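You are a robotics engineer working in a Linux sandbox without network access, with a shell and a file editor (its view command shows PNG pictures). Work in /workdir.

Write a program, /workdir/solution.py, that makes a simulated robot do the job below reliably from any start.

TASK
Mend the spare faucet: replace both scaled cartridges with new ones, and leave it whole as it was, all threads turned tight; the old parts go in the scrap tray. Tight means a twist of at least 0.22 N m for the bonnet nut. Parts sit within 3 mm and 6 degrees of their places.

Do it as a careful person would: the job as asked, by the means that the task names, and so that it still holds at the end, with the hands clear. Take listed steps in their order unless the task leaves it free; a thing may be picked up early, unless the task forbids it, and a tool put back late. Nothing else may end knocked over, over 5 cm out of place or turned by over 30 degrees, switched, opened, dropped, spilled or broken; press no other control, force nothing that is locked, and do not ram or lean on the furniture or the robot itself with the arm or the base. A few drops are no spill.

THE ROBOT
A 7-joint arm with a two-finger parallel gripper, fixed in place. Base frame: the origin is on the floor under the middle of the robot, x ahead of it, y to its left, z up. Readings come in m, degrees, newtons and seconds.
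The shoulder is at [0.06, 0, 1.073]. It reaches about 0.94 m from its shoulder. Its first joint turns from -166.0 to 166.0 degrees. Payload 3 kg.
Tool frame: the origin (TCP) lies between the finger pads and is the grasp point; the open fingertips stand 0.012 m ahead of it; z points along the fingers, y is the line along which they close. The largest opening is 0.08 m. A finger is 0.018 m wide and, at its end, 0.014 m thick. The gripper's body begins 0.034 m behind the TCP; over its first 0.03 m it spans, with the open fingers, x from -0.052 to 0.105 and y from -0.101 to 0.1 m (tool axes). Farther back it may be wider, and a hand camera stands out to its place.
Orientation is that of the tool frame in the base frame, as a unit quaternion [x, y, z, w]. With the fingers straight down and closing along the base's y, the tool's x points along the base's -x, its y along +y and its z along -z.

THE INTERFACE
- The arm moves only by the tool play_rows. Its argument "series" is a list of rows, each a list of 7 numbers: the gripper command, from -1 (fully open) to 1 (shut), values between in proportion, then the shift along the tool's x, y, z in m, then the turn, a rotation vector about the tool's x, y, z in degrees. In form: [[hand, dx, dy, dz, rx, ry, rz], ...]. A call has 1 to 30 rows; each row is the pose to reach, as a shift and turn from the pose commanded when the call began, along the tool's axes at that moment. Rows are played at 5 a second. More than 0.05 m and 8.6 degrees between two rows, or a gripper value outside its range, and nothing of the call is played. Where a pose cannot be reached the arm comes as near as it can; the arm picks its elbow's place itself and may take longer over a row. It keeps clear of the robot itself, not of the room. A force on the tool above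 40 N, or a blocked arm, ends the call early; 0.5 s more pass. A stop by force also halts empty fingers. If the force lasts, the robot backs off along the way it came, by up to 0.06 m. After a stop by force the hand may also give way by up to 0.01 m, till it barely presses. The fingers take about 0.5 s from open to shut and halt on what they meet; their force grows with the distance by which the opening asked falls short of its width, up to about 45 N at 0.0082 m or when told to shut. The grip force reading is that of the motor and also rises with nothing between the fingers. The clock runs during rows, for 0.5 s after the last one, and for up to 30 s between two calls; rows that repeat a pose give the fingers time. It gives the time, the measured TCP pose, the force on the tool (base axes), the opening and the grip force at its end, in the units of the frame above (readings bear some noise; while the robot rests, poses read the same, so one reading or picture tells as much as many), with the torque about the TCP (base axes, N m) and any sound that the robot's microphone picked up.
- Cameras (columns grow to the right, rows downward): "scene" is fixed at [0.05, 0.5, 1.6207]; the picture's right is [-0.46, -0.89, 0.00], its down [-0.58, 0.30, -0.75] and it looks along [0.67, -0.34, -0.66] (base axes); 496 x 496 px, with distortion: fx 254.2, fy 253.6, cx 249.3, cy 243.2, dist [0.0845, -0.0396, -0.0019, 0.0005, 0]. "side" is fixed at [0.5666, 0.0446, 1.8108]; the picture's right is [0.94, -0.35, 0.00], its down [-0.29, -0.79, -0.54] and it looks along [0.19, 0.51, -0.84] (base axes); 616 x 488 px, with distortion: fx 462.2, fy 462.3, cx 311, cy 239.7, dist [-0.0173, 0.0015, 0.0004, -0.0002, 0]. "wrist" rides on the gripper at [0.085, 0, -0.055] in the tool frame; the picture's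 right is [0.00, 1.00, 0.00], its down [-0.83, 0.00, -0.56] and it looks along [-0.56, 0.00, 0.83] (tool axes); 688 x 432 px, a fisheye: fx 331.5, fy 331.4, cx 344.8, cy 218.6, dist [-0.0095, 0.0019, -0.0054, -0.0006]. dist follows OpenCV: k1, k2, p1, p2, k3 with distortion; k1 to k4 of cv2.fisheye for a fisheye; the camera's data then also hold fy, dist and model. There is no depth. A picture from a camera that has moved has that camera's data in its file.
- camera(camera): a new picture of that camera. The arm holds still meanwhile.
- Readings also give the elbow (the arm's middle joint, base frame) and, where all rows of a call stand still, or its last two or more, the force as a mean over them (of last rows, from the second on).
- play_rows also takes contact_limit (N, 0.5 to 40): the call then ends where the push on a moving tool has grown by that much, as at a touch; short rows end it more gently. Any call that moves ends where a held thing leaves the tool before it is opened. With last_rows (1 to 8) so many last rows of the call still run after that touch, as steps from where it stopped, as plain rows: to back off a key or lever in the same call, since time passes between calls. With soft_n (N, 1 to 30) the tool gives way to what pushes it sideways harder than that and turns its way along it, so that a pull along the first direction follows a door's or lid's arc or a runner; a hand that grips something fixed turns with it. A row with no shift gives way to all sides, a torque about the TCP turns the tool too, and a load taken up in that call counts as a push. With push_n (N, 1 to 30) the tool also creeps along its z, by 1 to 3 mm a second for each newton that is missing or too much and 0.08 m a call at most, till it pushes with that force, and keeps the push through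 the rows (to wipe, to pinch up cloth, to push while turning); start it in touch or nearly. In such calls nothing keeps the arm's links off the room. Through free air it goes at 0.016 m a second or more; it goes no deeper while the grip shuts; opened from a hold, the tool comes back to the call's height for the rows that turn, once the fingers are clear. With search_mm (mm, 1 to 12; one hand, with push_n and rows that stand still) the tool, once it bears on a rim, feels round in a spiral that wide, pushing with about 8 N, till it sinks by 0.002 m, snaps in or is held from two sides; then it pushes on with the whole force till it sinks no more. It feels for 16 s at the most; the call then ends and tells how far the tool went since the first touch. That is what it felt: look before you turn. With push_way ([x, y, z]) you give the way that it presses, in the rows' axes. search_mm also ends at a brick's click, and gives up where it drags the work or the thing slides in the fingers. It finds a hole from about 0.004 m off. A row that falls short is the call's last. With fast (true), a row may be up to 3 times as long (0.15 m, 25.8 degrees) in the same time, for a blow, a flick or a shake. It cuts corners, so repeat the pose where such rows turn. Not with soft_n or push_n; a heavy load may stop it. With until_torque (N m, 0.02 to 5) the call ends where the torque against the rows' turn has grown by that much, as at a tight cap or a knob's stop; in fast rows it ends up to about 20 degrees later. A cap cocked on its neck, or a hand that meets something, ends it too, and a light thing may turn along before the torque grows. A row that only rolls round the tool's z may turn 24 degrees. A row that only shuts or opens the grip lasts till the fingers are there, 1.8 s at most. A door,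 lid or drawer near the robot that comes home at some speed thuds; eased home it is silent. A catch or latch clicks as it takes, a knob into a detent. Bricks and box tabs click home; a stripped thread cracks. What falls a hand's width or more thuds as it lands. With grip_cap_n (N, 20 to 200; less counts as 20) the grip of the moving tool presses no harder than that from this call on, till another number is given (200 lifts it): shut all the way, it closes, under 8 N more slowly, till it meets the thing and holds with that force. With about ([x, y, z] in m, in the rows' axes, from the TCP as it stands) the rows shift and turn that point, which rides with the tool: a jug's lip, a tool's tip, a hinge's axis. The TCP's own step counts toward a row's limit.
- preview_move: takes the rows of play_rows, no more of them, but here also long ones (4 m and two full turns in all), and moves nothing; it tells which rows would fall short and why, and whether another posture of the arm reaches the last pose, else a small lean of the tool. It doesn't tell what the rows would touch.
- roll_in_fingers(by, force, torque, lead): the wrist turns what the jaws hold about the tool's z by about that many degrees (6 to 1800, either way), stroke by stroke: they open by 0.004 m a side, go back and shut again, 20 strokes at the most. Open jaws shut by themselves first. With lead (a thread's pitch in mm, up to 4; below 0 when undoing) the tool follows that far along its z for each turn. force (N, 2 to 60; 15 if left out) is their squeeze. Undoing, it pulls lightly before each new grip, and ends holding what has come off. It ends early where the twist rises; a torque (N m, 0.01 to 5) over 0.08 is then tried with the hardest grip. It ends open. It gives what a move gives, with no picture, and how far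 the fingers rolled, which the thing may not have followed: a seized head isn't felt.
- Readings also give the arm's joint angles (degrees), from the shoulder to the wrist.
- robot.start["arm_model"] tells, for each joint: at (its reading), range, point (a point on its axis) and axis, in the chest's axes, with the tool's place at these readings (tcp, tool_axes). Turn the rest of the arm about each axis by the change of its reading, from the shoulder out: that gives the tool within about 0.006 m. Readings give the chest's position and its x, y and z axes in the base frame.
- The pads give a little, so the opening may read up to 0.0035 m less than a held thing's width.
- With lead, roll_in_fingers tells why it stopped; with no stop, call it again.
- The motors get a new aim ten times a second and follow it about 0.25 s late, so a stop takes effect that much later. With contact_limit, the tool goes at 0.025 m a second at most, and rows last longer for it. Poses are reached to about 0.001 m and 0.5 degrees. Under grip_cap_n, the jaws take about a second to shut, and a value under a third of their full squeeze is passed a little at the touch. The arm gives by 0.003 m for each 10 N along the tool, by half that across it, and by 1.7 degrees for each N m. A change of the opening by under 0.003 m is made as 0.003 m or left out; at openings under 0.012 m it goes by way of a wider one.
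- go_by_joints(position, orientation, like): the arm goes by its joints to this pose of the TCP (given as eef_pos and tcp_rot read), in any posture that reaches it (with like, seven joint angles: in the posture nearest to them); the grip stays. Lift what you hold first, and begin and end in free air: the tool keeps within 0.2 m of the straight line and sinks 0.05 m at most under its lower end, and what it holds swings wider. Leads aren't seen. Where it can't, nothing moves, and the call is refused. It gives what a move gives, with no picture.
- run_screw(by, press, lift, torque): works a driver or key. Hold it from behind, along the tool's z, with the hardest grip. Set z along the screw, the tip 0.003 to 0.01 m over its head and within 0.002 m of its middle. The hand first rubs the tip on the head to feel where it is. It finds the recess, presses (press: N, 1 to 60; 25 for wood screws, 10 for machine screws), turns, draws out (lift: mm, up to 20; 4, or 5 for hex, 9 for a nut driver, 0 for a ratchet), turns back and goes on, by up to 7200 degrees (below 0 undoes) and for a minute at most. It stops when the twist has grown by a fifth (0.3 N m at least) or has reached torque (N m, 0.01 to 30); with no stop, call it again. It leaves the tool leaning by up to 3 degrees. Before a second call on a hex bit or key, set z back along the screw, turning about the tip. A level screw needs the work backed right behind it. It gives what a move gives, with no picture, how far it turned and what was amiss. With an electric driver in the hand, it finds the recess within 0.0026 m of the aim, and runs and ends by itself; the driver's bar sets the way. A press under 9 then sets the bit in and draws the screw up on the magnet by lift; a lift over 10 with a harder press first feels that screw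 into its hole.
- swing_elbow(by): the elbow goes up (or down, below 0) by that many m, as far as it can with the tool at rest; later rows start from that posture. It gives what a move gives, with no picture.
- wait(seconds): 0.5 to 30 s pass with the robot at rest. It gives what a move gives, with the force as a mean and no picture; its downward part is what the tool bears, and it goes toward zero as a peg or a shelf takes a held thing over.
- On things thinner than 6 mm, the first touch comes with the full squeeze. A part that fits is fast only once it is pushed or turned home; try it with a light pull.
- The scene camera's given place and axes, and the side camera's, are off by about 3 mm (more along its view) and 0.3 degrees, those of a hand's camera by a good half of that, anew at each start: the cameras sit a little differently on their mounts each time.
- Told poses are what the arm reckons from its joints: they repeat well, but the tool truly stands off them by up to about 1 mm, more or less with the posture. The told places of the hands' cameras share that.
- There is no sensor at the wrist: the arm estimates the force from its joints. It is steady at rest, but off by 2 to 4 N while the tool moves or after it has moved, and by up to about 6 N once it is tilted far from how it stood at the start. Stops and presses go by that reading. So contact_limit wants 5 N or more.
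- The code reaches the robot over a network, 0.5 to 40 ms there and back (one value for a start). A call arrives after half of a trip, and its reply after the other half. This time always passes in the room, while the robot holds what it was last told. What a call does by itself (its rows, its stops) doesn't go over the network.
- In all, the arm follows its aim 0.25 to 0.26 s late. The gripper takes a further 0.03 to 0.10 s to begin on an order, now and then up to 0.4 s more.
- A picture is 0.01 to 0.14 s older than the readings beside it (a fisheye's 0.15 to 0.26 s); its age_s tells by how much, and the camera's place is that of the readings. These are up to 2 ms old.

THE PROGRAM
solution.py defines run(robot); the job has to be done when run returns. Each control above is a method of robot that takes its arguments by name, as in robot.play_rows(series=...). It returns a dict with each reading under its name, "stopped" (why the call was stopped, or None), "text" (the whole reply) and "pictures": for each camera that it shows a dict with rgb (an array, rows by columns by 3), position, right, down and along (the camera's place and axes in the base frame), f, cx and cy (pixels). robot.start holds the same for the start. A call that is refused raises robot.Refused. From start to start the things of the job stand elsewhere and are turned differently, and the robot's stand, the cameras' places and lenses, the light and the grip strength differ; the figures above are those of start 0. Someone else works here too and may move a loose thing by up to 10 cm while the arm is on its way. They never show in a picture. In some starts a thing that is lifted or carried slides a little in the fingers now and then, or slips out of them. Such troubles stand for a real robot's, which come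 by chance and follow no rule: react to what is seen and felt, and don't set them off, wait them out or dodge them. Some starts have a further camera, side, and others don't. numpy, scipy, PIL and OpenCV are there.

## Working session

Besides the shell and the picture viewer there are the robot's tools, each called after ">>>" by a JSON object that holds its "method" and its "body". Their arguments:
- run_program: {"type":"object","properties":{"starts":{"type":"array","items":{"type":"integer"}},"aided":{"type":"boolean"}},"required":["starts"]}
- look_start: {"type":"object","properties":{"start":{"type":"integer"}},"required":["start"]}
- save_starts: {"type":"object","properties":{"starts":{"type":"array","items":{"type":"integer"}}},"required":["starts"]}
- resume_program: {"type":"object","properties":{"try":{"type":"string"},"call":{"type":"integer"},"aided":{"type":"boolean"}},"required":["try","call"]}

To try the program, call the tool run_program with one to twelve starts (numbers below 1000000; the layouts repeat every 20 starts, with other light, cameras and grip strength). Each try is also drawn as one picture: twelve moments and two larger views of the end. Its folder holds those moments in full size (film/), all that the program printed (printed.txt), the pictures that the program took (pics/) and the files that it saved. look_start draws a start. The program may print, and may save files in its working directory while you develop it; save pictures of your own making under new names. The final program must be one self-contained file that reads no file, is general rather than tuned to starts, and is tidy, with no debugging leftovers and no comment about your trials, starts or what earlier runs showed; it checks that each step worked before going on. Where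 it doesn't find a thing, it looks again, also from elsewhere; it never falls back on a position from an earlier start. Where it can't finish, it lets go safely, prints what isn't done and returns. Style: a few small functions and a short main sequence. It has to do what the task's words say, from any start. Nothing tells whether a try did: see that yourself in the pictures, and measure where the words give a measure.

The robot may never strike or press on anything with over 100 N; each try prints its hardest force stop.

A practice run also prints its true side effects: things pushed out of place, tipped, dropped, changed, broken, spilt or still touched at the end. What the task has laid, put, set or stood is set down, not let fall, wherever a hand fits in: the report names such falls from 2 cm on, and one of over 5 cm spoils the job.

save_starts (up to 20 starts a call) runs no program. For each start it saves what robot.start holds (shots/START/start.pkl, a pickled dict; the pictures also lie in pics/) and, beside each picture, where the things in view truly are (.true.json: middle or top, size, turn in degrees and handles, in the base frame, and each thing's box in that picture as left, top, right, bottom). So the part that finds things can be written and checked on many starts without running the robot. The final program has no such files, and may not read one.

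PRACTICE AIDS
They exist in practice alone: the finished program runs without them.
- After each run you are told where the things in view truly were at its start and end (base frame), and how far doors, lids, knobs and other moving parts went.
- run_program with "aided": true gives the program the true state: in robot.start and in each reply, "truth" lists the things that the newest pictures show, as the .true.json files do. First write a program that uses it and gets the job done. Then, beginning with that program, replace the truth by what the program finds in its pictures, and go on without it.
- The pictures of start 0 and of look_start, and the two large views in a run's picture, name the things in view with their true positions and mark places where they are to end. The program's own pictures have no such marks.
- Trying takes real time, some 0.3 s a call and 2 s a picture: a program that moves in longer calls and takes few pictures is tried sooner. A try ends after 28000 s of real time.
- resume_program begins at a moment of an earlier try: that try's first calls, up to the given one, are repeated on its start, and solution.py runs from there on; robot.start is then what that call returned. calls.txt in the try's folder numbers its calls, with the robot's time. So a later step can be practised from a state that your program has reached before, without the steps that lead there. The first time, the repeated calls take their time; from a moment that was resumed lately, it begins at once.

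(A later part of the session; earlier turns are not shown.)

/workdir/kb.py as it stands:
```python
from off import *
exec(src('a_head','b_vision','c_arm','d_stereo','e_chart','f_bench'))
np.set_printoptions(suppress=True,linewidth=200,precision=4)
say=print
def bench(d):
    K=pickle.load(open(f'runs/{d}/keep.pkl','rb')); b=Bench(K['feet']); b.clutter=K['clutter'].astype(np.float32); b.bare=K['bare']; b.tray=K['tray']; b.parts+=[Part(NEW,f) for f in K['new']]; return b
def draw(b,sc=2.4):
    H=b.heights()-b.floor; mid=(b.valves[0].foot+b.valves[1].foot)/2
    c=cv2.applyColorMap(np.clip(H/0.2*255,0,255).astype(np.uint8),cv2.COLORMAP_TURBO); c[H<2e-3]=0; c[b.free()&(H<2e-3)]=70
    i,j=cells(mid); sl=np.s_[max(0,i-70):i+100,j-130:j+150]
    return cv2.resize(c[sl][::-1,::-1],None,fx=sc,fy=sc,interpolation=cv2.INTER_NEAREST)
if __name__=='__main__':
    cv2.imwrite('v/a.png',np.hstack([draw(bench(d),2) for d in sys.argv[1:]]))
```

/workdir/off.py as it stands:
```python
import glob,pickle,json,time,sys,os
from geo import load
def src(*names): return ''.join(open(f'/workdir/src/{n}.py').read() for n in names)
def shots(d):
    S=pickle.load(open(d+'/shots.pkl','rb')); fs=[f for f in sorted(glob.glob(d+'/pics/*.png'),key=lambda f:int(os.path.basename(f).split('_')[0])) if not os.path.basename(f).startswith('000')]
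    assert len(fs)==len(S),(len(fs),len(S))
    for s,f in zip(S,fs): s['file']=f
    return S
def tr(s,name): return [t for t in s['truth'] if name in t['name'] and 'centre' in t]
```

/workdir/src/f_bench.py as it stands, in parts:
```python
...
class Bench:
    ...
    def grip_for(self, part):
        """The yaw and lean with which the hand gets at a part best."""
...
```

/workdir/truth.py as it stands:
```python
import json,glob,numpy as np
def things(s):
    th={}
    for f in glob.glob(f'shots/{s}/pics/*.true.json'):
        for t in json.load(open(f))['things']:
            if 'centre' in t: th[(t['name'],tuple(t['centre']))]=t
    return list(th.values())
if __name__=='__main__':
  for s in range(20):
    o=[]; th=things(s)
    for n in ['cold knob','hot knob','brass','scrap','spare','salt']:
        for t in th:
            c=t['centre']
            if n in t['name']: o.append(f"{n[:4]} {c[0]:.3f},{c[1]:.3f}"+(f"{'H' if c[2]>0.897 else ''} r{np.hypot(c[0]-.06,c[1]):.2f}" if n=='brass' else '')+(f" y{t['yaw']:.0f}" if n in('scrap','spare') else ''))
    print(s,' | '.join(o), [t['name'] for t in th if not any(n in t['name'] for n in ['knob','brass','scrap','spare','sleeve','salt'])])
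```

>>> {"method": "run_program", "body": {"starts": [0,2,3,4,5,6,7,8,9], "aided": true}}

```text
start 0: the program ran to its end; ended at 34 s after 28 calls; force stops 0; side effects: none; picture: runs/027_start0/film.png
truly, at the start (base frame, m): spare faucet middle [0.606, 0.457, 0.919], turned -86.0 degrees; brass cartridge middle [0.648, 0.632, 0.9], turned -70.0 degrees; trim sleeve middle [0.629, 0.534, 0.928], turned -86.0 degrees; brass cartridge middle [0.701, 0.651, 0.9], turned -70.0 degrees; trim sleeve middle [0.641, 0.385, 0.928], turned -86.0 degrees; hot knob middle [0.629, 0.534, 0.968], turned -86.0 degrees; cold knob middle [0.641, 0.385, 0.968], turned -86.0 degrees; scrap tray top [0.636, 0.237, 0.864], turned -103.0 degrees; scrap tray middle [0.636, 0.237, 0.872], turned -103.0 degrees; salt crock middle [0.818, 0.235, 0.898], turned -90.0 degrees
truly, at the end (base frame, m): spare faucet middle [0.606, 0.457, 0.919], turned -86.0 degrees; brass cartridge middle [0.648, 0.632, 0.9], turned -70.0 degrees; trim sleeve middle [0.629, 0.534, 0.928], turned -86.0 degrees; brass cartridge middle [0.701, 0.651, 0.9], turned -70.0 degrees; trim sleeve middle [0.641, 0.385, 0.928], turned -86.0 degrees; hot knob middle [0.629, 0.534, 0.968], turned -86.0 degrees; cold knob middle [0.641, 0.385, 0.968], turned -86.0 degrees; scrap tray top [0.636, 0.237, 0.864], turned -103.0 degrees; scrap tray middle [0.636, 0.237, 0.872], turned -103.0 degrees; glass blending bowl middle [0.812, 0.372, 0.885], turned -90.0 degrees; salt crock middle [0.818, 0.235, 0.898], turned -90.0 degrees; vitamin tablet middle [0.776, 0.574, 0.867], turned -90.0 degrees; tablet press middle [0.85, 0.48, 0.886], turned -90.0 degrees; calcium tablet middle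 [0.804, 0.574, 0.867], turned -90.0 degrees; vitamin tablet middle [0.776, 0.602, 0.867], turned -90.0 degrees; cartridge holder middle [0.674, 0.642, 0.871], turned -70.0 degrees
truly, parts that move: tablet press lever turns from 0 (shut) to 95 (open) degrees: 95 at the start, 95 to 95 on the way, 95 at the end; top right bench drawer slides from 0 (shut) to 359 (open) mm: 0 at the start, 0 to 0 on the way, 0 at the end
cpu 38

start 2: the program ran to its end; ended at 41 s after 31 calls; force stops 0; side effects: none; picture: runs/027_start2/film.png
truly, at the start (base frame, m): spare faucet middle [0.459, 0.497, 0.919], turned -95.0 degrees; brass cartridge middle [0.58, 0.725, 0.894], turned 117.0 degrees; trim sleeve middle [0.495, 0.569, 0.928], turned -95.0 degrees; brass cartridge middle [0.351, 0.663, 0.894], turned 19.0 degrees; trim sleeve middle [0.481, 0.42, 0.928], turned -95.0 degrees; hot knob middle [0.495, 0.569, 0.968], turned -95.0 degrees; cold knob middle [0.481, 0.42, 0.968], turned -95.0 degrees; scrap tray top [0.478, 0.272, 0.864], turned -92.0 degrees; scrap tray middle [0.478, 0.272, 0.872], turned -92.0 degrees; salt crock middle [0.668, 0.285, 0.898], turned -90.0 degrees
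truly, at the end (base frame, m): spare faucet middle [0.459, 0.497, 0.919], turned -95.0 degrees; brass cartridge middle [0.58, 0.725, 0.894], turned 117.0 degrees; trim sleeve middle [0.495, 0.569, 0.928], turned -95.0 degrees; brass cartridge middle [0.351, 0.663, 0.894], turned 19.0 degrees; trim sleeve middle [0.481, 0.42, 0.928], turned -95.0 degrees; hot knob middle [0.495, 0.569, 0.968], turned -95.0 degrees; cold knob middle [0.481, 0.42, 0.968], turned -95.0 degrees; scrap tray top [0.478, 0.272, 0.864], turned -92.0 degrees; scrap tray middle [0.478, 0.272, 0.872], turned -92.0 degrees; glass blending bowl middle [0.662, 0.422, 0.885], turned -90.0 degrees; salt crock middle [0.668, 0.285, 0.898], turned -90.0 degrees; tablet press middle [0.7, 0.53, 0.886], turned -90.0 degrees; vitamin tablet middle [0.626, 0.624, 0.867], turned -90.0 degrees; calcium tablet middle [0.654, 0.624, 0.867], turned -90.0 degrees; vitamin tablet middle [0.626, 0.652, 0.867], turned -90.0 degrees; cartridge holder middle [0.505, 0.695, 0.871], turned -90.0 degrees
truly, parts that move: tablet press lever turns from 0 (shut) to 95 (open) degrees: 95 at the start, 95 to 95 on the way, 95 at the end; saturday morning lid turns from 0 (shut) to 110 (open) degrees: -0 at the start, -0 to -0 on the way, -0 at the end; friday morning lid turns from 0 (shut) to 110 (open) degrees: -0 at the start, -0 to -0 on the way, -0 at the end; top right bench drawer slides from 0 (shut) to 359 (open) mm: 0 at the start, 0 to 0 on the way, 0 at the end
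cpu 44

start 3: the program ran to its end; ended at 36 s after 28 calls; force stops 0; side effects: none; picture: runs/027_start3/film.png
truly, at the start (base frame, m): spare faucet middle [0.478, 0.494, 0.919], turned -93.0 degrees; brass cartridge middle [0.408, 0.665, 0.894], turned -14.0 degrees; trim sleeve middle [0.512, 0.568, 0.928], turned -93.0 degrees; brass cartridge middle [0.624, 0.601, 0.894], turned -172.0 degrees; trim sleeve middle [0.504, 0.418, 0.928], turned -93.0 degrees; hot knob middle [0.512, 0.568, 0.968], turned -93.0 degrees; cold knob middle [0.504, 0.418, 0.968], turned -93.0 degrees; scrap tray top [0.467, 0.284, 0.864], turned -93.0 degrees; scrap tray middle [0.467, 0.284, 0.872], turned -93.0 degrees
truly, at the end (base frame, m): spare faucet middle [0.478, 0.494, 0.919], turned -93.0 degrees; brass cartridge middle [0.408, 0.665, 0.894], turned -14.0 degrees; trim sleeve middle [0.512, 0.568, 0.928], turned -93.0 degrees; brass cartridge middle [0.624, 0.601, 0.894], turned -172.0 degrees; trim sleeve middle [0.504, 0.418, 0.928], turned -93.0 degrees; hot knob middle [0.512, 0.568, 0.968], turned -93.0 degrees; cold knob middle [0.504, 0.418, 0.968], turned -93.0 degrees; scrap tray top [0.467, 0.284, 0.864], turned -93.0 degrees; scrap tray middle [0.467, 0.284, 0.872], turned -93.0 degrees; glass blending bowl middle [0.712, 0.422, 0.885], turned -90.0 degrees; salt crock middle [0.718, 0.285, 0.898], turned -90.0 degrees; vitamin tablet middle [0.676, 0.624, 0.867], turned -90.0 degrees; tablet press middle [0.75, 0.53, 0.886], turned -90.0 degrees; cartridge holder middle [0.555, 0.695, 0.871], turned -90.0 degrees; calcium tablet middle [0.704, 0.624, 0.867], turned -90.0 degrees; top right bench drawer middle [0.566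, 0.496, 0.714], slid to 0.0 (shut 0.0, open 0.359)
truly, parts that move: saturday morning lid turns from 0 (shut) to 110 (open) degrees: -0 at the start, -0 to -0 on the way, -0 at the end; top right bench drawer slides from 0 (shut) to 359 (open) mm: 0 at the start, 0 to 0 on the way, 0 at the end
cpu 40

start 4: the program ran to its end; ended at 41 s after 30 calls; force stops 0; side effects: none; picture: runs/027_start4/film.png
truly, at the start (base frame, m): spare faucet middle [0.448, 0.453, 0.919], turned -86.0 degrees; brass cartridge middle [0.596, 0.582, 0.894], turned 54.0 degrees; trim sleeve middle [0.472, 0.53, 0.928], turned -86.0 degrees; brass cartridge middle [0.591, 0.5, 0.894], turned -52.0 degrees; trim sleeve middle [0.483, 0.381, 0.928], turned -86.0 degrees; hot knob middle [0.472, 0.53, 0.968], turned -86.0 degrees; cold knob middle [0.483, 0.381, 0.968], turned -86.0 degrees; scrap tray top [0.528, 0.233, 0.864], turned -85.0 degrees
truly, at the end (base frame, m): spare faucet middle [0.448, 0.453, 0.919], turned -86.0 degrees; brass cartridge middle [0.596, 0.582, 0.894], turned 54.0 degrees; trim sleeve middle [0.472, 0.53, 0.928], turned -86.0 degrees; brass cartridge middle [0.591, 0.5, 0.894], turned -52.0 degrees; trim sleeve middle [0.483, 0.381, 0.928], turned -86.0 degrees; hot knob middle [0.472, 0.53, 0.968], turned -86.0 degrees; cold knob middle [0.483, 0.381, 0.968], turned -86.0 degrees; scrap tray top [0.528, 0.233, 0.864], turned -85.0 degrees; scrap tray middle [0.528, 0.233, 0.872], turned -85.0 degrees; glass blending bowl middle [0.712, 0.372, 0.885], turned -90.0 degrees; salt crock middle [0.718, 0.235, 0.898], turned -90.0 degrees; vitamin tablet middle [0.676, 0.574, 0.867], turned -90.0 degrees; cartridge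 holder middle [0.555, 0.645, 0.871], turned -90.0 degrees; tablet press middle [0.75, 0.48, 0.886], turned -90.0 degrees; top right bench drawer middle [0.566, 0.446, 0.714], slid to 0.0 (shut 0.0, open 0.359); calcium tablet middle [0.704, 0.574, 0.867], turned -90.0 degrees
truly, parts that move: saturday morning lid turns from 0 (shut) to 110 (open) degrees: -0 at the start, -0 to -0 on the way, -0 at the end; top right bench drawer slides from 0 (shut) to 359 (open) mm: 0 at the start, 0 to 0 on the way, 0 at the end
cpu 37

start 5: the program ran to its end; ended at 42 s after 28 calls; force stops 0; side effects: none; picture: runs/027_start5/film.png
truly, at the start (base frame, m): spare faucet middle [0.489, 0.4, 0.919], turned -93.0 degrees; brass cartridge middle [0.455, 0.56, 0.894], turned -65.0 degrees; trim sleeve middle [0.522, 0.474, 0.928], turned -93.0 degrees; brass cartridge middle [0.445, 0.624, 0.894], turned 36.0 degrees; trim sleeve middle [0.515, 0.324, 0.928], turned -93.0 degrees; hot knob middle [0.522, 0.474, 0.968], turned -93.0 degrees; cold knob middle [0.515, 0.324, 0.968], turned -93.0 degrees; scrap tray top [0.477, 0.185, 0.864], turned -102.0 degrees; scrap tray middle [0.477, 0.185, 0.872], turned -102.0 degrees
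truly, at the end (base frame, m): spare faucet middle [0.489, 0.4, 0.919], turned -93.0 degrees; brass cartridge middle [0.455, 0.56, 0.894], turned -65.0 degrees; trim sleeve middle [0.522, 0.474, 0.928], turned -93.0 degrees; brass cartridge middle [0.445, 0.624, 0.894], turned 36.0 degrees; trim sleeve middle [0.515, 0.324, 0.928], turned -93.0 degrees; hot knob middle [0.522, 0.474, 0.968], turned -93.0 degrees; cold knob middle [0.515, 0.324, 0.968], turned -93.0 degrees; scrap tray top [0.477, 0.185, 0.864], turned -102.0 degrees; scrap tray middle [0.477, 0.185, 0.872], turned -102.0 degrees; glass blending bowl middle [0.712, 0.322, 0.885], turned -90.0 degrees; salt crock middle [0.718, 0.185, 0.898], turned -90.0 degrees; vitamin tablet middle [0.676, 0.524, 0.867], turned -90.0 degrees; tablet press middle [0.75, 0.43, 0.886], turned -90.0 degrees; cartridge holder middle [0.555, 0.595, 0.871], turned -90.0 degrees; calcium tablet middle [0.704, 0.524, 0.867], turned -90.0 degrees; vitamin tablet middle [0.676, 0.552, 0.867], turned -90.0 degrees
truly, parts that move: tablet press lever turns from 0 (shut) to 95 (open) degrees: 95 at the start, 95 to 95 on the way, 95 at the end; saturday morning lid turns from 0 (shut) to 110 (open) degrees: -0 at the start, -0 to -0 on the way, -0 at the end; friday morning lid turns from 0 (shut) to 110 (open) degrees: -0 at the start, -0 to -0 on the way, -0 at the end; top right bench drawer slides from 0 (shut) to 359 (open) mm: 0 at the start, 0 to 0 on the way, 0 at the end
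cpu 45

start 6: the program ran to its end; ended at 39 s after 31 calls; force stops 0; side effects: none; picture: runs/027_start6/film.png
truly, at the start (base frame, m): spare faucet middle [0.535, 0.47, 0.919], turned -80.0 degrees; brass cartridge middle [0.667, 0.36, 0.894], turned 94.0 degrees; trim sleeve middle [0.551, 0.549, 0.928], turned -80.0 degrees; brass cartridge middle [0.607, 0.659, 0.9], turned -95.0 degrees; trim sleeve middle [0.576, 0.401, 0.928], turned -80.0 degrees; hot knob middle [0.551, 0.549, 0.968], turned -80.0 degrees; cold knob middle [0.576, 0.401, 0.968], turned -80.0 degrees; scrap tray top [0.555, 0.244, 0.864], turned -93.0 degrees
truly, at the end (base frame, m): spare faucet middle [0.535, 0.47, 0.919], turned -80.0 degrees; brass cartridge middle [0.667, 0.36, 0.894], turned 94.0 degrees; trim sleeve middle [0.551, 0.549, 0.928], turned -80.0 degrees; brass cartridge middle [0.607, 0.659, 0.9], turned -95.0 degrees; trim sleeve middle [0.576, 0.401, 0.928], turned -80.0 degrees; hot knob middle [0.551, 0.549, 0.968], turned -80.0 degrees; cold knob middle [0.576, 0.401, 0.968], turned -80.0 degrees; scrap tray top [0.555, 0.244, 0.864], turned -93.0 degrees; scrap tray middle [0.555, 0.244, 0.872], turned -93.0 degrees; glass blending bowl middle [0.762, 0.372, 0.885], turned -90.0 degrees; vitamin tablet middle [0.726, 0.574, 0.867], turned -90.0 degrees; salt crock middle [0.768, 0.235, 0.898], turned -90.0 degrees; tablet press middle [0.8, 0.48, 0.886], turned -90.0 degrees; calcium tablet middle [0.754, 0.574, 0.867], turned -90.0 degrees; vitamin tablet middle [0.726, 0.602, 0.867], turned -90.0 degrees; tablet dish middle [0.74, 0.6, 0.868], turned -90.0 degrees
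truly, parts that move: tablet press lever turns from 0 (shut) to 95 (open) degrees: 95 at the start, 95 to 95 on the way, 95 at the end; saturday morning lid turns from 0 (shut) to 110 (open) degrees: -0 at the start, -0 to -0 on the way, -0 at the end; friday morning lid turns from 0 (shut) to 110 (open) degrees: -0 at the start, -0 to -0 on the way, -0 at the end; top right bench drawer slides from 0 (shut) to 359 (open) mm: 0 at the start, 0 to 0 on the way, 0 at the end
cpu 39

start 7: the program ran to its end; ended at 50 s after 31 calls; force stops 0; side effects: none; picture: runs/027_start7/film.png
truly, at the start (base frame, m): spare faucet middle [0.557, 0.305, 0.919], turned -96.0 degrees; brass cartridge middle [0.502, 0.469, 0.894], turned 90.0 degrees; trim sleeve middle [0.594, 0.377, 0.928], turned -96.0 degrees; brass cartridge middle [0.705, 0.179, 0.894], turned -73.0 degrees; trim sleeve middle [0.579, 0.228, 0.928], turned -96.0 degrees; hot knob middle [0.594, 0.377, 0.968], turned -96.0 degrees; cold knob middle [0.579, 0.228, 0.968], turned -96.0 degrees; scrap tray top [0.626, 0.087, 0.864], turned -86.0 degrees; scrap tray middle [0.626, 0.087, 0.872], turned -86.0 degrees
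truly, at the end (base frame, m): spare faucet middle [0.557, 0.305, 0.919], turned -96.0 degrees; brass cartridge middle [0.502, 0.469, 0.894], turned 90.0 degrees; trim sleeve middle [0.594, 0.377, 0.928], turned -96.0 degrees; brass cartridge middle [0.705, 0.179, 0.894], turned -73.0 degrees; trim sleeve middle [0.579, 0.228, 0.928], turned -96.0 degrees; hot knob middle [0.594, 0.377, 0.968], turned -96.0 degrees; cold knob middle [0.579, 0.228, 0.968], turned -96.0 degrees; scrap tray top [0.626, 0.087, 0.864], turned -86.0 degrees; scrap tray middle [0.626, 0.087, 0.872], turned -86.0 degrees; glass blending bowl middle [0.812, 0.222, 0.885], turned -90.0 degrees; salt crock middle [0.818, 0.085, 0.898], turned -90.0 degrees; vitamin tablet middle [0.776, 0.424, 0.867], turned -90.0 degrees; cartridge holder middle [0.655, 0.495, 0.871], turned -90.0 degrees; tablet press middle [0.85, 0.33, 0.886], turned -90.0 degrees; top right bench drawer middle [0.666, 0.296, 0.714], slid to 0.0 (shut 0.0, open 0.359); calcium tablet middle [0.804, 0.424, 0.867], turned -90.0 degrees
truly, parts that move: saturday morning lid turns from 0 (shut) to 110 (open) degrees: -0 at the start, -0 to -0 on the way, -0 at the end; top right bench drawer slides from 0 (shut) to 359 (open) mm: 0 at the start, 0 to 0 on the way, 0 at the end
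cpu 49

start 8: the program ran to its end; ended at 42 s after 28 calls; force stops 0; side effects: none; picture: runs/027_start8/film.png
truly, at the start (base frame, m): spare faucet middle [0.498, 0.506, 0.919], turned -107.0 degrees; brass cartridge middle [0.469, 0.694, 0.894], turned 10.0 degrees; trim sleeve middle [0.549, 0.569, 0.928], turned -107.0 degrees; brass cartridge middle [0.421, 0.735, 0.894], turned -73.0 degrees; trim sleeve middle [0.504, 0.426, 0.928], turned -107.0 degrees; hot knob middle [0.549, 0.569, 0.968], turned -107.0 degrees; cold knob middle [0.504, 0.426, 0.968], turned -107.0 degrees; scrap tray top [0.529, 0.274, 0.864], turned -93.0 degrees; scrap tray middle [0.529, 0.274, 0.872], turned -93.0 degrees; cartridge holder middle [0.555, 0.695, 0.871], turned -90.0 degrees
truly, at the end (base frame, m): spare faucet middle [0.498, 0.506, 0.919], turned -107.0 degrees; brass cartridge middle [0.469, 0.694, 0.894], turned 10.0 degrees; trim sleeve middle [0.549, 0.569, 0.928], turned -107.0 degrees; brass cartridge middle [0.421, 0.735, 0.894], turned -73.0 degrees; trim sleeve middle [0.504, 0.426, 0.928], turned -107.0 degrees; hot knob middle [0.549, 0.569, 0.968], turned -107.0 degrees; cold knob middle [0.504, 0.426, 0.968], turned -107.0 degrees; scrap tray top [0.529, 0.274, 0.864], turned -93.0 degrees; scrap tray middle [0.529, 0.274, 0.872], turned -93.0 degrees; glass blending bowl middle [0.712, 0.422, 0.885], turned -90.0 degrees; salt crock middle [0.718, 0.285, 0.898], turned -90.0 degrees; vitamin tablet middle [0.676, 0.624, 0.867], turned -90.0 degrees; tablet press middle [0.75, 0.53, 0.886], turned -90.0 degrees; cartridge holder middle [0.555, 0.695, 0.871], turned -90.0 degrees; calcium tablet middle [0.704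, 0.624, 0.867], turned -90.0 degrees; vitamin tablet middle [0.676, 0.652, 0.867], turned -90.0 degrees
truly, parts that move: tablet press lever turns from 0 (shut) to 95 (open) degrees: 95 at the start, 95 to 95 on the way, 95 at the end; saturday morning lid turns from 0 (shut) to 110 (open) degrees: -0 at the start, -0 to -0 on the way, -0 at the end; top right bench drawer slides from 0 (shut) to 359 (open) mm: 0 at the start, 0 to 0 on the way, 0 at the end
cpu 43

start 9: the program ran to its end; ended at 43 s after 28 calls; force stops 0; side effects: none; picture: runs/027_start9/film.png
truly, at the start (base frame, m): spare faucet middle [0.518, 0.367, 0.919], turned -86.0 degrees; brass cartridge middle [0.546, 0.557, 0.9], turned -66.0 degrees; trim sleeve middle [0.543, 0.443, 0.928], turned -86.0 degrees; brass cartridge middle [0.441, 0.585, 0.894], turned 159.0 degrees; trim sleeve middle [0.553, 0.294, 0.928], turned -86.0 degrees; hot knob middle [0.543, 0.443, 0.968], turned -86.0 degrees; cold knob middle [0.553, 0.294, 0.968], turned -86.0 degrees; scrap tray top [0.51, 0.157, 0.864], turned -82.0 degrees; scrap tray middle [0.51, 0.157, 0.872], turned -82.0 degrees; salt crock middle [0.718, 0.135, 0.898], turned -90.0 degrees; glass blending bowl middle [0.712, 0.272, 0.885], turned -90.0 degrees
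truly, at the end (base frame, m): spare faucet middle [0.518, 0.367, 0.919], turned -86.0 degrees; brass cartridge middle [0.546, 0.557, 0.9], turned -66.0 degrees; trim sleeve middle [0.543, 0.443, 0.928], turned -86.0 degrees; brass cartridge middle [0.441, 0.585, 0.894], turned 159.0 degrees; trim sleeve middle [0.553, 0.294, 0.928], turned -86.0 degrees; hot knob middle [0.543, 0.443, 0.968], turned -86.0 degrees; cold knob middle [0.553, 0.294, 0.968], turned -86.0 degrees; scrap tray top [0.51, 0.157, 0.864], turned -82.0 degrees; scrap tray middle [0.51, 0.157, 0.872], turned -82.0 degrees; glass blending bowl middle [0.712, 0.272, 0.885], turned -90.0 degrees; salt crock middle [0.718, 0.135, 0.898], turned -90.0 degrees; vitamin tablet middle [0.676, 0.474, 0.867], turned -90.0 degrees; tablet press middle [0.75, 0.38, 0.886], turned -90.0 degrees; calcium tablet middle [0.704, 0.474, 0.867], turned -90.0 degrees; vitamin tablet middle [0.676, 0.502, 0.867], turned -90.0 degrees; tablet dish middle [0.69, 0.5, 0.868], turned -90.0 degrees
truly, parts that move: tablet press lever turns from 0 (shut) to 95 (open) degrees: 95 at the start, 95 to 95 on the way, 95 at the end; saturday morning lid turns from 0 (shut) to 110 (open) degrees: -0 at the start, -0 to -0 on the way, -0 at the end; friday morning lid turns from 0 (shut) to 110 (open) degrees: -0 at the start, -0 to -0 on the way, -0 at the end; thursday morning lid turns from 0 (shut) to 110 (open) degrees: -0 at the start, -0 to -0 on the way, -0 at the end
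cpu 46
```

>>> {"method": "run_program", "body": {"starts": [10,12,13,14,15,16,17,19], "aided": true}}

```text
start 10: the program ran to its end; ended at 42 s after 30 calls; force stops 0; side effects: none; picture: runs/028_start10/film.png
truly, at the start (base frame, m): spare faucet middle [0.563, 0.466, 0.919], turned -93.0 degrees; brass cartridge middle [0.705, 0.362, 0.894], turned -147.0 degrees; trim sleeve middle [0.597, 0.539, 0.928], turned -93.0 degrees; brass cartridge middle [0.683, 0.527, 0.894], turned -95.0 degrees; trim sleeve middle [0.589, 0.389, 0.928], turned -93.0 degrees; hot knob middle [0.598, 0.539, 0.968], turned -93.0 degrees; cold knob middle [0.589, 0.389, 0.968], turned -93.0 degrees; scrap tray top [0.651, 0.235, 0.864], turned -97.0 degrees
truly, at the end (base frame, m): spare faucet middle [0.563, 0.466, 0.919], turned -93.0 degrees; brass cartridge middle [0.705, 0.362, 0.894], turned -147.0 degrees; trim sleeve middle [0.597, 0.539, 0.928], turned -93.0 degrees; brass cartridge middle [0.683, 0.527, 0.894], turned -95.0 degrees; trim sleeve middle [0.589, 0.389, 0.928], turned -93.0 degrees; hot knob middle [0.598, 0.539, 0.968], turned -93.0 degrees; cold knob middle [0.589, 0.389, 0.968], turned -93.0 degrees; scrap tray top [0.651, 0.235, 0.864], turned -97.0 degrees; scrap tray middle [0.651, 0.235, 0.872], turned -97.0 degrees; glass blending bowl middle [0.812, 0.372, 0.885], turned -90.0 degrees; vitamin tablet middle [0.776, 0.574, 0.867], turned -90.0 degrees; cartridge holder middle [0.655, 0.645, 0.871], turned -90.0 degrees; salt crock middle [0.818, 0.235, 0.898], turned -90.0 degrees; tablet press middle [0.85, 0.48, 0.886], turned -90.0 degrees; vitamin tablet middle [0.776, 0.602, 0.867], turned -90.0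 degrees; calcium tablet middle [0.804, 0.574, 0.867], turned -90.0 degrees
truly, parts that move: top right bench drawer slides from 0 (shut) to 359 (open) mm: 0 at the start, 0 to 0 on the way, 0 at the end
cpu 46

start 12: the program ran to its end; ended at 41 s after 31 calls; force stops 0; side effects: none; picture: runs/028_start12/film.png
truly, at the start (base frame, m): spare faucet middle [0.433, 0.504, 0.919], turned -84.0 degrees; brass cartridge middle [0.498, 0.692, 0.9], turned -96.0 degrees; trim sleeve middle [0.454, 0.582, 0.928], turned -84.0 degrees; brass cartridge middle [0.57, 0.381, 0.894], turned -172.0 degrees; trim sleeve middle [0.471, 0.433, 0.928], turned -84.0 degrees; hot knob middle [0.454, 0.582, 0.968], turned -84.0 degrees; cold knob middle [0.471, 0.433, 0.968], turned -84.0 degrees; scrap tray top [0.436, 0.29, 0.864], turned -98.0 degrees; scrap tray middle [0.436, 0.29, 0.872], turned -98.0 degrees; cartridge holder middle [0.526, 0.689, 0.871], turned -96.0 degrees
truly, at the end (base frame, m): spare faucet middle [0.433, 0.504, 0.919], turned -84.0 degrees; brass cartridge middle [0.498, 0.692, 0.9], turned -96.0 degrees; trim sleeve middle [0.454, 0.582, 0.928], turned -84.0 degrees; brass cartridge middle [0.57, 0.381, 0.894], turned -172.0 degrees; trim sleeve middle [0.471, 0.433, 0.928], turned -84.0 degrees; hot knob middle [0.454, 0.582, 0.968], turned -84.0 degrees; cold knob middle [0.471, 0.433, 0.968], turned -84.0 degrees; scrap tray top [0.436, 0.29, 0.864], turned -98.0 degrees; scrap tray middle [0.436, 0.29, 0.872], turned -98.0 degrees; glass blending bowl middle [0.662, 0.422, 0.885], turned -90.0 degrees; salt crock middle [0.668, 0.285, 0.898], turned -90.0 degrees; vitamin tablet middle [0.626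, 0.624, 0.867], turned -90.0 degrees; tablet press middle [0.7, 0.53, 0.886], turned -90.0 degrees; cartridge holder middle [0.526, 0.689, 0.871], turned -96.0 degrees; calcium tablet middle [0.654, 0.624, 0.867], turned -90.0 degrees; vitamin tablet middle [0.626, 0.652, 0.867], turned -90.0 degrees
truly, parts that move: saturday morning lid turns from 0 (shut) to 110 (open) degrees: -0 at the start, -0 to -0 on the way, -0 at the end; friday morning lid turns from 0 (shut) to 110 (open) degrees: -0 at the start, -0 to -0 on the way, -0 at the end; tablet press lever turns from 0 (shut) to 95 (open) degrees: 95 at the start, 95 to 95 on the way, 95 at the end; top right bench drawer slides from 0 (shut) to 359 (open) mm: 0 at the start, 0 to 0 on the way, 0 at the end
cpu 45

start 13: the program ran to its end; ended at 37 s after 31 calls; force stops 0; side effects: none; picture: runs/028_start13/film.png
truly, at the start (base frame, m): spare faucet middle [0.596, 0.454, 0.919], turned -77.0 degrees; brass cartridge middle [0.631, 0.695, 0.9], turned -98.0 degrees; trim sleeve middle [0.608, 0.534, 0.928], turned -77.0 degrees; brass cartridge middle [0.572, 0.649, 0.894], turned 2.0 degrees; trim sleeve middle [0.643, 0.388, 0.928], turned -77.0 degrees; hot knob middle [0.608, 0.534, 0.968], turned -77.0 degrees; cold knob middle [0.643, 0.388, 0.968], turned -77.0 degrees; scrap tray top [0.596, 0.243, 0.864], turned -91.0 degrees; scrap tray middle [0.596, 0.243, 0.872], turned -91.0 degrees
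truly, at the end (base frame, m): spare faucet middle [0.596, 0.454, 0.919], turned -77.0 degrees; brass cartridge middle [0.631, 0.695, 0.9], turned -98.0 degrees; trim sleeve middle [0.608, 0.534, 0.928], turned -77.0 degrees; brass cartridge middle [0.572, 0.649, 0.894], turned 2.0 degrees; trim sleeve middle [0.643, 0.388, 0.928], turned -77.0 degrees; hot knob middle [0.608, 0.534, 0.968], turned -77.0 degrees; cold knob middle [0.643, 0.388, 0.968], turned -77.0 degrees; scrap tray top [0.596, 0.243, 0.864], turned -91.0 degrees; scrap tray middle [0.596, 0.243, 0.872], turned -91.0 degrees; glass blending bowl middle [0.812, 0.372, 0.885], turned -90.0 degrees; salt crock middle [0.818, 0.235, 0.898], turned -90.0 degrees; vitamin tablet middle [0.776, 0.574, 0.867], turned -90.0 degrees; tablet press middle [0.85, 0.48, 0.886], turned -90.0 degrees; calcium tablet middle [0.804, 0.574, 0.867], turned -90.0 degrees; vitamin tablet middle [0.776, 0.602, 0.867], turned -90.0 degrees; tablet dish middle [0.79, 0.6, 0.868], turned -90.0 degrees
truly, parts that move: tablet press lever turns from 0 (shut) to 95 (open) degrees: 95 at the start, 95 to 95 on the way, 95 at the end; saturday morning lid turns from 0 (shut) to 110 (open) degrees: -0 at the start, -0 to -0 on the way, -0 at the end; friday morning lid turns from 0 (shut) to 110 (open) degrees: -0 at the start, -0 to -0 on the way, -0 at the end; top right bench drawer slides from 0 (shut) to 359 (open) mm: 0 at the start, 0 to 0 on the way, 0 at the end
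cpu 42

start 14: the program ran to its end; ended at 40 s after 31 calls; force stops 0; side effects: none; picture: runs/028_start14/film.png
truly, at the start (base frame, m): spare faucet middle [0.565, 0.457, 0.919], turned -73.0 degrees; brass cartridge middle [0.494, 0.672, 0.894], turned -77.0 degrees; trim sleeve middle [0.572, 0.537, 0.928], turned -73.0 degrees; brass cartridge middle [0.679, 0.653, 0.894], turned -16.0 degrees; trim sleeve middle [0.616, 0.394, 0.928], turned -73.0 degrees; hot knob middle [0.572, 0.537, 0.968], turned -73.0 degrees; cold knob middle [0.616, 0.394, 0.968], turned -73.0 degrees; scrap tray top [0.565, 0.233, 0.864], turned -94.0 degrees; scrap tray middle [0.565, 0.233, 0.872], turned -94.0 degrees
truly, at the end (base frame, m): spare faucet middle [0.565, 0.457, 0.919], turned -73.0 degrees; brass cartridge middle [0.494, 0.672, 0.894], turned -77.0 degrees; trim sleeve middle [0.572, 0.537, 0.928], turned -73.0 degrees; brass cartridge middle [0.679, 0.653, 0.894], turned -16.0 degrees; trim sleeve middle [0.616, 0.394, 0.928], turned -73.0 degrees; hot knob middle [0.572, 0.537, 0.968], turned -73.0 degrees; cold knob middle [0.616, 0.394, 0.968], turned -73.0 degrees; scrap tray top [0.565, 0.233, 0.864], turned -94.0 degrees; glass blending bowl middle [0.762, 0.372, 0.885], turned -90.0 degrees; scrap tray middle [0.565, 0.233, 0.872], turned -94.0 degrees; salt crock middle [0.768, 0.235, 0.898], turned -90.0 degrees; tablet press middle [0.8, 0.48, 0.886], turned -90.0 degrees; vitamin tablet middle [0.726, 0.574, 0.867], turned -90.0 degrees; calcium tablet middle [0.754, 0.574, 0.867], turned -90.0 degrees; vitamin tablet middle [0.726, 0.602, 0.867], turned -90.0 degrees; tablet press lever middle [0.893, 0.48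, 1.017], turned to 95.0 degrees (shut 0.0, open 95.0)
truly, parts that move: tablet press lever turns from 0 (shut) to 95 (open) degrees: 95 at the start, 95 to 95 on the way, 95 at the end; makeup mirror head turns from 0 (shut) to 35 (open) degrees: -0 at the start, -0 to -0 on the way, -0 at the end; saturday morning lid turns from 0 (shut) to 110 (open) degrees: -0 at the start, -0 to -0 on the way, -0 at the end; friday morning lid turns from 0 (shut) to 110 (open) degrees: -0 at the start, -0 to -0 on the way, -0 at the end
cpu 43

start 15: the program ran to its end; ended at 41 s after 28 calls; force stops 0; side effects: none; picture: runs/028_start15/film.png
truly, at the start (base frame, m): spare faucet middle [0.561, 0.344, 0.919], turned -90.0 degrees; brass cartridge middle [0.517, 0.544, 0.894], turned 35.0 degrees; trim sleeve middle [0.592, 0.419, 0.928], turned -90.0 degrees; brass cartridge middle [0.466, 0.582, 0.894], turned -33.0 degrees; trim sleeve middle [0.591, 0.269, 0.928], turned -90.0 degrees; hot knob middle [0.592, 0.419, 0.968], turned -90.0 degrees; cold knob middle [0.591, 0.269, 0.968], turned -90.0 degrees; scrap tray top [0.517, 0.126, 0.864], turned -84.0 degrees; scrap tray middle [0.517, 0.126, 0.872], turned -84.0 degrees
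truly, at the end (base frame, m): spare faucet middle [0.561, 0.344, 0.919], turned -90.0 degrees; brass cartridge middle [0.517, 0.544, 0.894], turned 35.0 degrees; trim sleeve middle [0.592, 0.419, 0.928], turned -90.0 degrees; brass cartridge middle [0.466, 0.582, 0.894], turned -33.0 degrees; trim sleeve middle [0.591, 0.269, 0.928], turned -90.0 degrees; hot knob middle [0.592, 0.419, 0.968], turned -90.0 degrees; cold knob middle [0.591, 0.269, 0.968], turned -90.0 degrees; scrap tray top [0.517, 0.126, 0.864], turned -84.0 degrees; glass blending bowl middle [0.762, 0.272, 0.885], turned -90.0 degrees; scrap tray middle [0.517, 0.126, 0.872], turned -84.0 degrees; salt crock middle [0.768, 0.135, 0.898], turned -90.0 degrees; tablet press middle [0.8, 0.38, 0.886], turned -90.0 degrees; vitamin tablet middle [0.726, 0.474, 0.867], turned -90.0 degrees; calcium tablet middle [0.754, 0.474, 0.867], turned -90.0 degrees; vitamin tablet middle [0.726, 0.502, 0.867], turned -90.0 degrees; tablet dish middle [0.74, 0.5, 0.868], turned -90.0 degrees
truly, parts that move: tablet press lever turns from 0 (shut) to 95 (open) degrees: 95 at the start, 95 to 95 on the way, 95 at the end; saturday morning lid turns from 0 (shut) to 110 (open) degrees: -0 at the start, -0 to -0 on the way, -0 at the end; friday morning lid turns from 0 (shut) to 110 (open) degrees: -0 at the start, -0 to -0 on the way, -0 at the end; top right bench drawer slides from 0 (shut) to 359 (open) mm: 0 at the start, 0 to 0 on the way, 0 at the end
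cpu 47

start 16: the program ran to its end; ended at 44 s after 31 calls; force stops 0; side effects: none; picture: runs/028_start16/film.png
truly, at the start (base frame, m): spare faucet middle [0.568, 0.462, 0.919], turned -102.0 degrees; brass cartridge middle [0.596, 0.647, 0.9], turned -78.0 degrees; trim sleeve middle [0.613, 0.529, 0.928], turned -102.0 degrees; brass cartridge middle [0.468, 0.678, 0.894], turned -6.0 degrees; trim sleeve middle [0.582, 0.382, 0.928], turned -102.0 degrees; hot knob middle [0.613, 0.529, 0.968], turned -102.0 degrees; cold knob middle [0.582, 0.382, 0.968], turned -102.0 degrees; scrap tray top [0.566, 0.238, 0.864], turned -90.0 degrees
truly, at the end (base frame, m): spare faucet middle [0.568, 0.462, 0.919], turned -102.0 degrees; brass cartridge middle [0.596, 0.647, 0.9], turned -78.0 degrees; trim sleeve middle [0.613, 0.529, 0.928], turned -102.0 degrees; brass cartridge middle [0.468, 0.678, 0.894], turned -6.0 degrees; trim sleeve middle [0.582, 0.382, 0.928], turned -102.0 degrees; hot knob middle [0.613, 0.529, 0.968], turned -102.0 degrees; cold knob middle [0.582, 0.382, 0.968], turned -102.0 degrees; scrap tray top [0.566, 0.238, 0.864], turned -90.0 degrees; scrap tray middle [0.566, 0.238, 0.872], turned -90.0 degrees; glass blending bowl middle [0.762, 0.372, 0.885], turned -90.0 degrees; salt crock middle [0.768, 0.235, 0.898], turned -90.0 degrees; vitamin tablet middle [0.726, 0.574, 0.867], turned -90.0 degrees; tablet press middle [0.8, 0.48, 0.886], turned -90.0 degrees; calcium tablet middle [0.754, 0.574, 0.867], turned -90.0 degrees; vitamin tablet middle [0.726, 0.602, 0.867], turned -90.0 degrees; tablet dish middle [0.74, 0.6, 0.868], turned -90.0 degrees
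truly, parts that move: tablet press lever turns from 0 (shut) to 95 (open) degrees: 95 at the start, 95 to 95 on the way, 95 at the end; saturday morning lid turns from 0 (shut) to 110 (open) degrees: -0 at the start, -0 to -0 on the way, -0 at the end; friday morning lid turns from 0 (shut) to 110 (open) degrees: -0 at the start, -0 to -0 on the way, -0 at the end; top right bench drawer slides from 0 (shut) to 359 (open) mm: 0 at the start, 0 to 0 on the way, 0 at the end
cpu 47

start 17: the program ran to its end; ended at 43 s after 28 calls; force stops 0; side effects: none; picture: runs/028_start17/film.png
truly, at the start (base frame, m): spare faucet middle [0.524, 0.46, 0.919], turned -92.0 degrees; brass cartridge middle [0.526, 0.644, 0.9], turned -105.0 degrees; trim sleeve middle [0.556, 0.534, 0.928], turned -92.0 degrees; brass cartridge middle [0.654, 0.338, 0.894], turned 147.0 degrees; trim sleeve middle [0.551, 0.384, 0.928], turned -92.0 degrees; hot knob middle [0.556, 0.534, 0.968], turned -92.0 degrees; cold knob middle [0.551, 0.384, 0.968], turned -92.0 degrees; scrap tray top [0.608, 0.229, 0.864], turned -86.0 degrees; scrap tray middle [0.608, 0.229, 0.872], turned -86.0 degrees
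truly, at the end (base frame, m): spare faucet middle [0.524, 0.46, 0.919], turned -92.0 degrees; brass cartridge middle [0.526, 0.644, 0.9], turned -105.0 degrees; trim sleeve middle [0.556, 0.534, 0.928], turned -92.0 degrees; brass cartridge middle [0.654, 0.338, 0.894], turned 147.0 degrees; trim sleeve middle [0.551, 0.384, 0.928], turned -92.0 degrees; hot knob middle [0.556, 0.534, 0.968], turned -92.0 degrees; cold knob middle [0.551, 0.384, 0.968], turned -92.0 degrees; scrap tray top [0.608, 0.229, 0.864], turned -86.0 degrees; scrap tray middle [0.608, 0.229, 0.872], turned -86.0 degrees; glass blending bowl middle [0.762, 0.372, 0.885], turned -90.0 degrees; salt crock middle [0.768, 0.235, 0.898], turned -90.0 degrees; cartridge holder middle [0.553, 0.637, 0.871], turned -105.0 degrees; vitamin tablet middle [0.726, 0.574, 0.867], turned -90.0 degrees; tablet press middle [0.8, 0.48, 0.886], turned -90.0 degrees; calcium tablet middle [0.754, 0.574, 0.867], turned -90.0 degrees; vitamin tablet middle [0.726, 0.602, 0.867], turned -90.0 degrees
truly, parts that move: saturday morning lid turns from 0 (shut) to 110 (open) degrees: -0 at the start, -0 to -0 on the way, -0 at the end; top right bench drawer slides from 0 (shut) to 359 (open) mm: 0 at the start, 0 to 0 on the way, 0 at the end
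cpu 47

start 19: the program ran to its end; ended at 44 s after 31 calls; force stops 0; side effects: none; picture: runs/028_start19/film.png
truly, at the start (base frame, m): spare faucet middle [0.456, 0.489, 0.919], turned -90.0 degrees; brass cartridge middle [0.59, 0.61, 0.894], turned 154.0 degrees; trim sleeve middle [0.486, 0.563, 0.928], turned -90.0 degrees; brass cartridge middle [0.535, 0.643, 0.894], turned 95.0 degrees; trim sleeve middle [0.485, 0.413, 0.928], turned -90.0 degrees; hot knob middle [0.486, 0.563, 0.968], turned -90.0 degrees; cold knob middle [0.485, 0.413, 0.968], turned -90.0 degrees; scrap tray top [0.474, 0.269, 0.864], turned -92.0 degrees; scrap tray middle [0.474, 0.269, 0.872], turned -92.0 degrees
truly, at the end (base frame, m): spare faucet middle [0.456, 0.489, 0.919], turned -90.0 degrees; brass cartridge middle [0.59, 0.61, 0.894], turned 154.0 degrees; trim sleeve middle [0.486, 0.563, 0.928], turned -90.0 degrees; brass cartridge middle [0.535, 0.643, 0.894], turned 95.0 degrees; trim sleeve middle [0.485, 0.413, 0.928], turned -90.0 degrees; hot knob middle [0.486, 0.563, 0.968], turned -90.0 degrees; cold knob middle [0.485, 0.413, 0.968], turned -90.0 degrees; scrap tray top [0.474, 0.269, 0.864], turned -92.0 degrees; scrap tray middle [0.474, 0.269, 0.872], turned -92.0 degrees; glass blending bowl middle [0.712, 0.422, 0.885], turned -90.0 degrees; salt crock middle [0.718, 0.285, 0.898], turned -90.0 degrees; vitamin tablet middle [0.676, 0.624, 0.867], turned -90.0 degrees; cartridge holder middle [0.555, 0.695, 0.871], turned -90.0 degrees; top right bench drawer middle [0.566, 0.496, 0.714], slid to 0.0 (shut 0.0, open 0.359); tablet press middle [0.75, 0.53, 0.886], turned -90.0 degrees; calcium tablet middle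 [0.704, 0.624, 0.867], turned -90.0 degrees
truly, parts that move: saturday morning lid turns from 0 (shut) to 110 (open) degrees: -0 at the start, -0 to -0 on the way, -0 at the end; top right bench drawer slides from 0 (shut) to 359 (open) mm: 0 at the start, 0 to 0 on the way, 0 at the end
cpu 48
```

```bash
cd /workdir && cat > t7.py <<'E'
from kb import *
import truth
D={int(d.split('start')[1]):d for d in os.listdir('runs') if d[:3] in('026','027','028')}
if __name__=='__main__':
  ims=[]
  for s in range(20):
    b=bench(D[s]); im=draw(b,1.3); cv2.putText(im,str(s),(3,15),0,.6,(255,255,255),2); ims.append(im)
    T=[np.array(t['centre'])-[0,0,.034] for t in truth.things(s) if 'brass' in t['name']]
    out=[]
    for p in b.parts[8:]:
        e=min((p.foot-t for t in T),key=np.linalg.norm)
        say=lambda *a: out.append(f'{a[2]} room {a[3]}')
        import kb; kb.say=say
        try: b.grip_for(p)
        except Trouble: out.append('NONE')
        out[-1]=f'{p.foot[:2].round(3)} e{np.linalg.norm(e)*1000:.1f} '+out[-1]
    print(s,*out,sep=' | ')
  cv2.imwrite('v/a.png',np.vstack([np.hstack(ims[i:i+4]) for i in range(0,20,4)]))
E
python3 t7.py; grep -h cartridges runs/02[78]*/log.txt | cut -c1-200 | head -20
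```

```text
0 | [0.65  0.633] e2.6 NONE | [0.703 0.652] e2.5 NONE
1 | [0.461 0.534] e2.2 [53.1387  0.    ] room 4 | [0.587 0.597] e3.0 NONE
2 | [0.352 0.664] e1.5 [66.2881  0.    ] room 4 | [0.58  0.726] e2.5 NONE
3 | [0.409 0.666] e2.3 [77.3532  0.    ] room 4 | [0.623 0.599] e4.6 [ 51.7872 -10.    ] room 4
4 | [0.597 0.582] e2.2 [52.2773 -5.    ] room 4 | [0.591 0.5  ] e1.9 [143.2365   0.    ] room 4
5 | [0.455 0.561] e0.8 [94.8215  0.    ] room 3 | [0.446 0.625] e1.6 [78.3108  0.    ] room 3
6 | [0.669 0.36 ] e2.3 [15.561  0.   ] room 4 | [0.606 0.659] e1.4 [230.3359  25.    ] room 1
7 | [0.704 0.178] e1.7 [15.4564  0.    ] room 4 | [0.503 0.472] e5.9 [81.8153  0.    ] room 4
8 | [0.471 0.698] e8.4 [59.4968 -5.    ] room 4 | [0.423 0.74 ] e8.2 [ 53.8705 -10.    ] room 4
9 | [0.442 0.586] e1.8 [51.8946  0.    ] room 1 | [0.548 0.557] e2.4 [63.8068  0.    ] room 1
10 | [0.708 0.362] e3.3 [29.1653  0.    ] room 4 | [0.685 0.527] e2.1 NONE
11 | [0.533 0.65 ] e4.5 [53.9923 -5.    ] room 4 | [0.697 0.662] e4.5 NONE
12 | [0.572 0.381] e2.4 [101.6364   0.    ] room 3 | [0.499 0.693] e1.7 NONE
13 | [0.572 0.649] e2.1 [ 61.7241 -10.    ] room 3 | [0.631 0.695] e7.4 NONE
14 | [0.493 0.674] e2.9 [ 62.3217 -20.    ] room 2 | [0.679 0.654] e1.7 NONE
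15 | [0.518 0.544] e2.3 [49.8748  0.    ] room 3 | [0.467 0.584] e2.6 [ 50.1712 -20.    ] room 3
16 | [0.469 0.678] e1.5 [ 58.8688 -20.    ] room 2 | [0.596 0.647] e0.8 [ 65.3472 -15.    ] room 2
17 | [0.655 0.339] e1.8 [24.6334  0.    ] room 4 | [0.525 0.645] e7.3 [ 74.1859 -20.    ] room 2
18 | [0.44  0.528] e0.8 [69.2268  0.    ] room 4 | [0.623 0.442] e2.5 [43.1662  0.    ] room 3
19 | [0.591 0.61 ] e1.9 [58.9624 -5.    ] room 4 | [0.536 0.643] e1.2 [93.4882 -5.    ] room 3
   #28 [34] cartridges [0.2747, 0.65, 0.633, 0.8647] [0.1985, 0.703, 0.6522, 0.8651] [0.0893, 0.709, 0.14, 0.858] [0.0744, 0.7313, 0.0793, 0.8524] [0.0594, 0.7388, 0.0557, 0.8655]
   #31 [41] cartridges [0.4329, 0.3517, 0.6643, 0.8602] [0.3991, 0.5802, 0.7258, 0.8624] [0.1096, 0.295, 0.2055, 0.8665] [0.1071, 0.2582, 0.2337, 0.862] [0.0946, 0.2832, 0.2557, 0.8647]
   #28 [36] cartridges [0.4612, 0.409, 0.6663, 0.8583] [0.4164, 0.6228, 0.599, 0.8639] [0.1032, 0.3222, 0.1872, 0.8575] [0.0938, 0.3177, 0.2425, 0.8654] [0.0784, 0.269, 0.16, 0.8658]
   #30 [40] cartridges [0.4675, 0.5973, 0.5817, 0.8618] [0.4669, 0.5915, 0.4998, 0.8618]
   #28 [42] cartridges [0.4608, 0.4553, 0.5608, 0.86] [0.3965, 0.446, 0.6253, 0.8604] [0.0941, 0.6123, -0.02, 0.8532]
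   #31 [39] cartridges [0.4158, 0.6693, 0.3598, 0.8596] [0.2355, 0.606, 0.6585, 0.8668] [0.0763, 0.6405, 0.071, 0.8649] [0.0722, 0.6025, 0.1288, 0.8701] [0.0527, 0.6648, 0.1122, 0.8623]
   #31 [50] cartridges [0.5585, 0.7037, 0.178, 0.8595] [0.5186, 0.503, 0.472, 0.855]
   #28 [42] cartridges [0.5685, 0.4715, 0.6985, 0.8533] [0.5364, 0.4227, 0.7395, 0.8533] [0.1395, 0.4373, 0.192, 0.8597] [0.077, 0.5905, 0.1675, 0.8589] [0.0652, 0.6068, 0.1245, 0.8717]
   #28 [43] cartridges [0.3979, 0.4422, 0.5862, 0.8596] [0.2934, 0.5475, 0.557, 0.8679]
   #30 [42] cartridges [0.5197, 0.7077, 0.3615, 0.8582] [0.426, 0.6845, 0.5275, 0.8585] [0.1411, 0.504, 0.1423, 0.8597] [0.1383, 0.6542, 0.5172, 0.8615] [0.0801, 0.671, 0.1455, 0.8645]
   #31 [41] cartridges [0.4773, 0.572, 0.3807, 0.8612] [0.3104, 0.499, 0.693, 0.8669] [0.0723, 0.263, 0.1985, 0.8616]
   #31 [37] cartridges [0.3722, 0.5725, 0.6495, 0.862] [0.1982, 0.631, 0.695, 0.8586] [0.0669, 0.686, 0.058, 0.8582] [0.0654, 0.7378, 0.0658, 0.8511] [0.0476, 0.7117, 0.0878, 0.8642]
   #31 [40] cartridges [0.4403, 0.4925, 0.6743, 0.8589] [0.3906, 0.6793, 0.6545, 0.8608]
   #28 [41] cartridges [0.4395, 0.5185, 0.544, 0.8617] [0.433, 0.4665, 0.5842, 0.8587] [0.2213, 0.947, 0.221, 0.8534] [0.1049, 0.6805, -0.0375, 0.8624] [0.0684, 0.9308, 0.1972, 0.8699]
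   #31 [44] cartridges [0.41, 0.4695, 0.678, 0.8596] [0.3147, 0.5963, 0.647, 0.8668] [0.1315, 0.4392, 0.1415, 0.8589] [0.1202, 0.3325, 0.208, 0.8653] [0.0872, 0.284, 0.1623, 0.8623]
   #28 [43] cartridges [0.4747, 0.6555, 0.3388, 0.8607] [0.2746, 0.5252, 0.6447, 0.8588]
   #31 [44] cartridges [0.5468, 0.5907, 0.6098, 0.8618] [0.484, 0.536, 0.643, 0.8606] [0.1495, 0.2562, 0.2022, 0.8558] [0.1092, 0.306, 0.1793, 0.8588] [0.0915, 0.2985, 0.239, 0.858]
```

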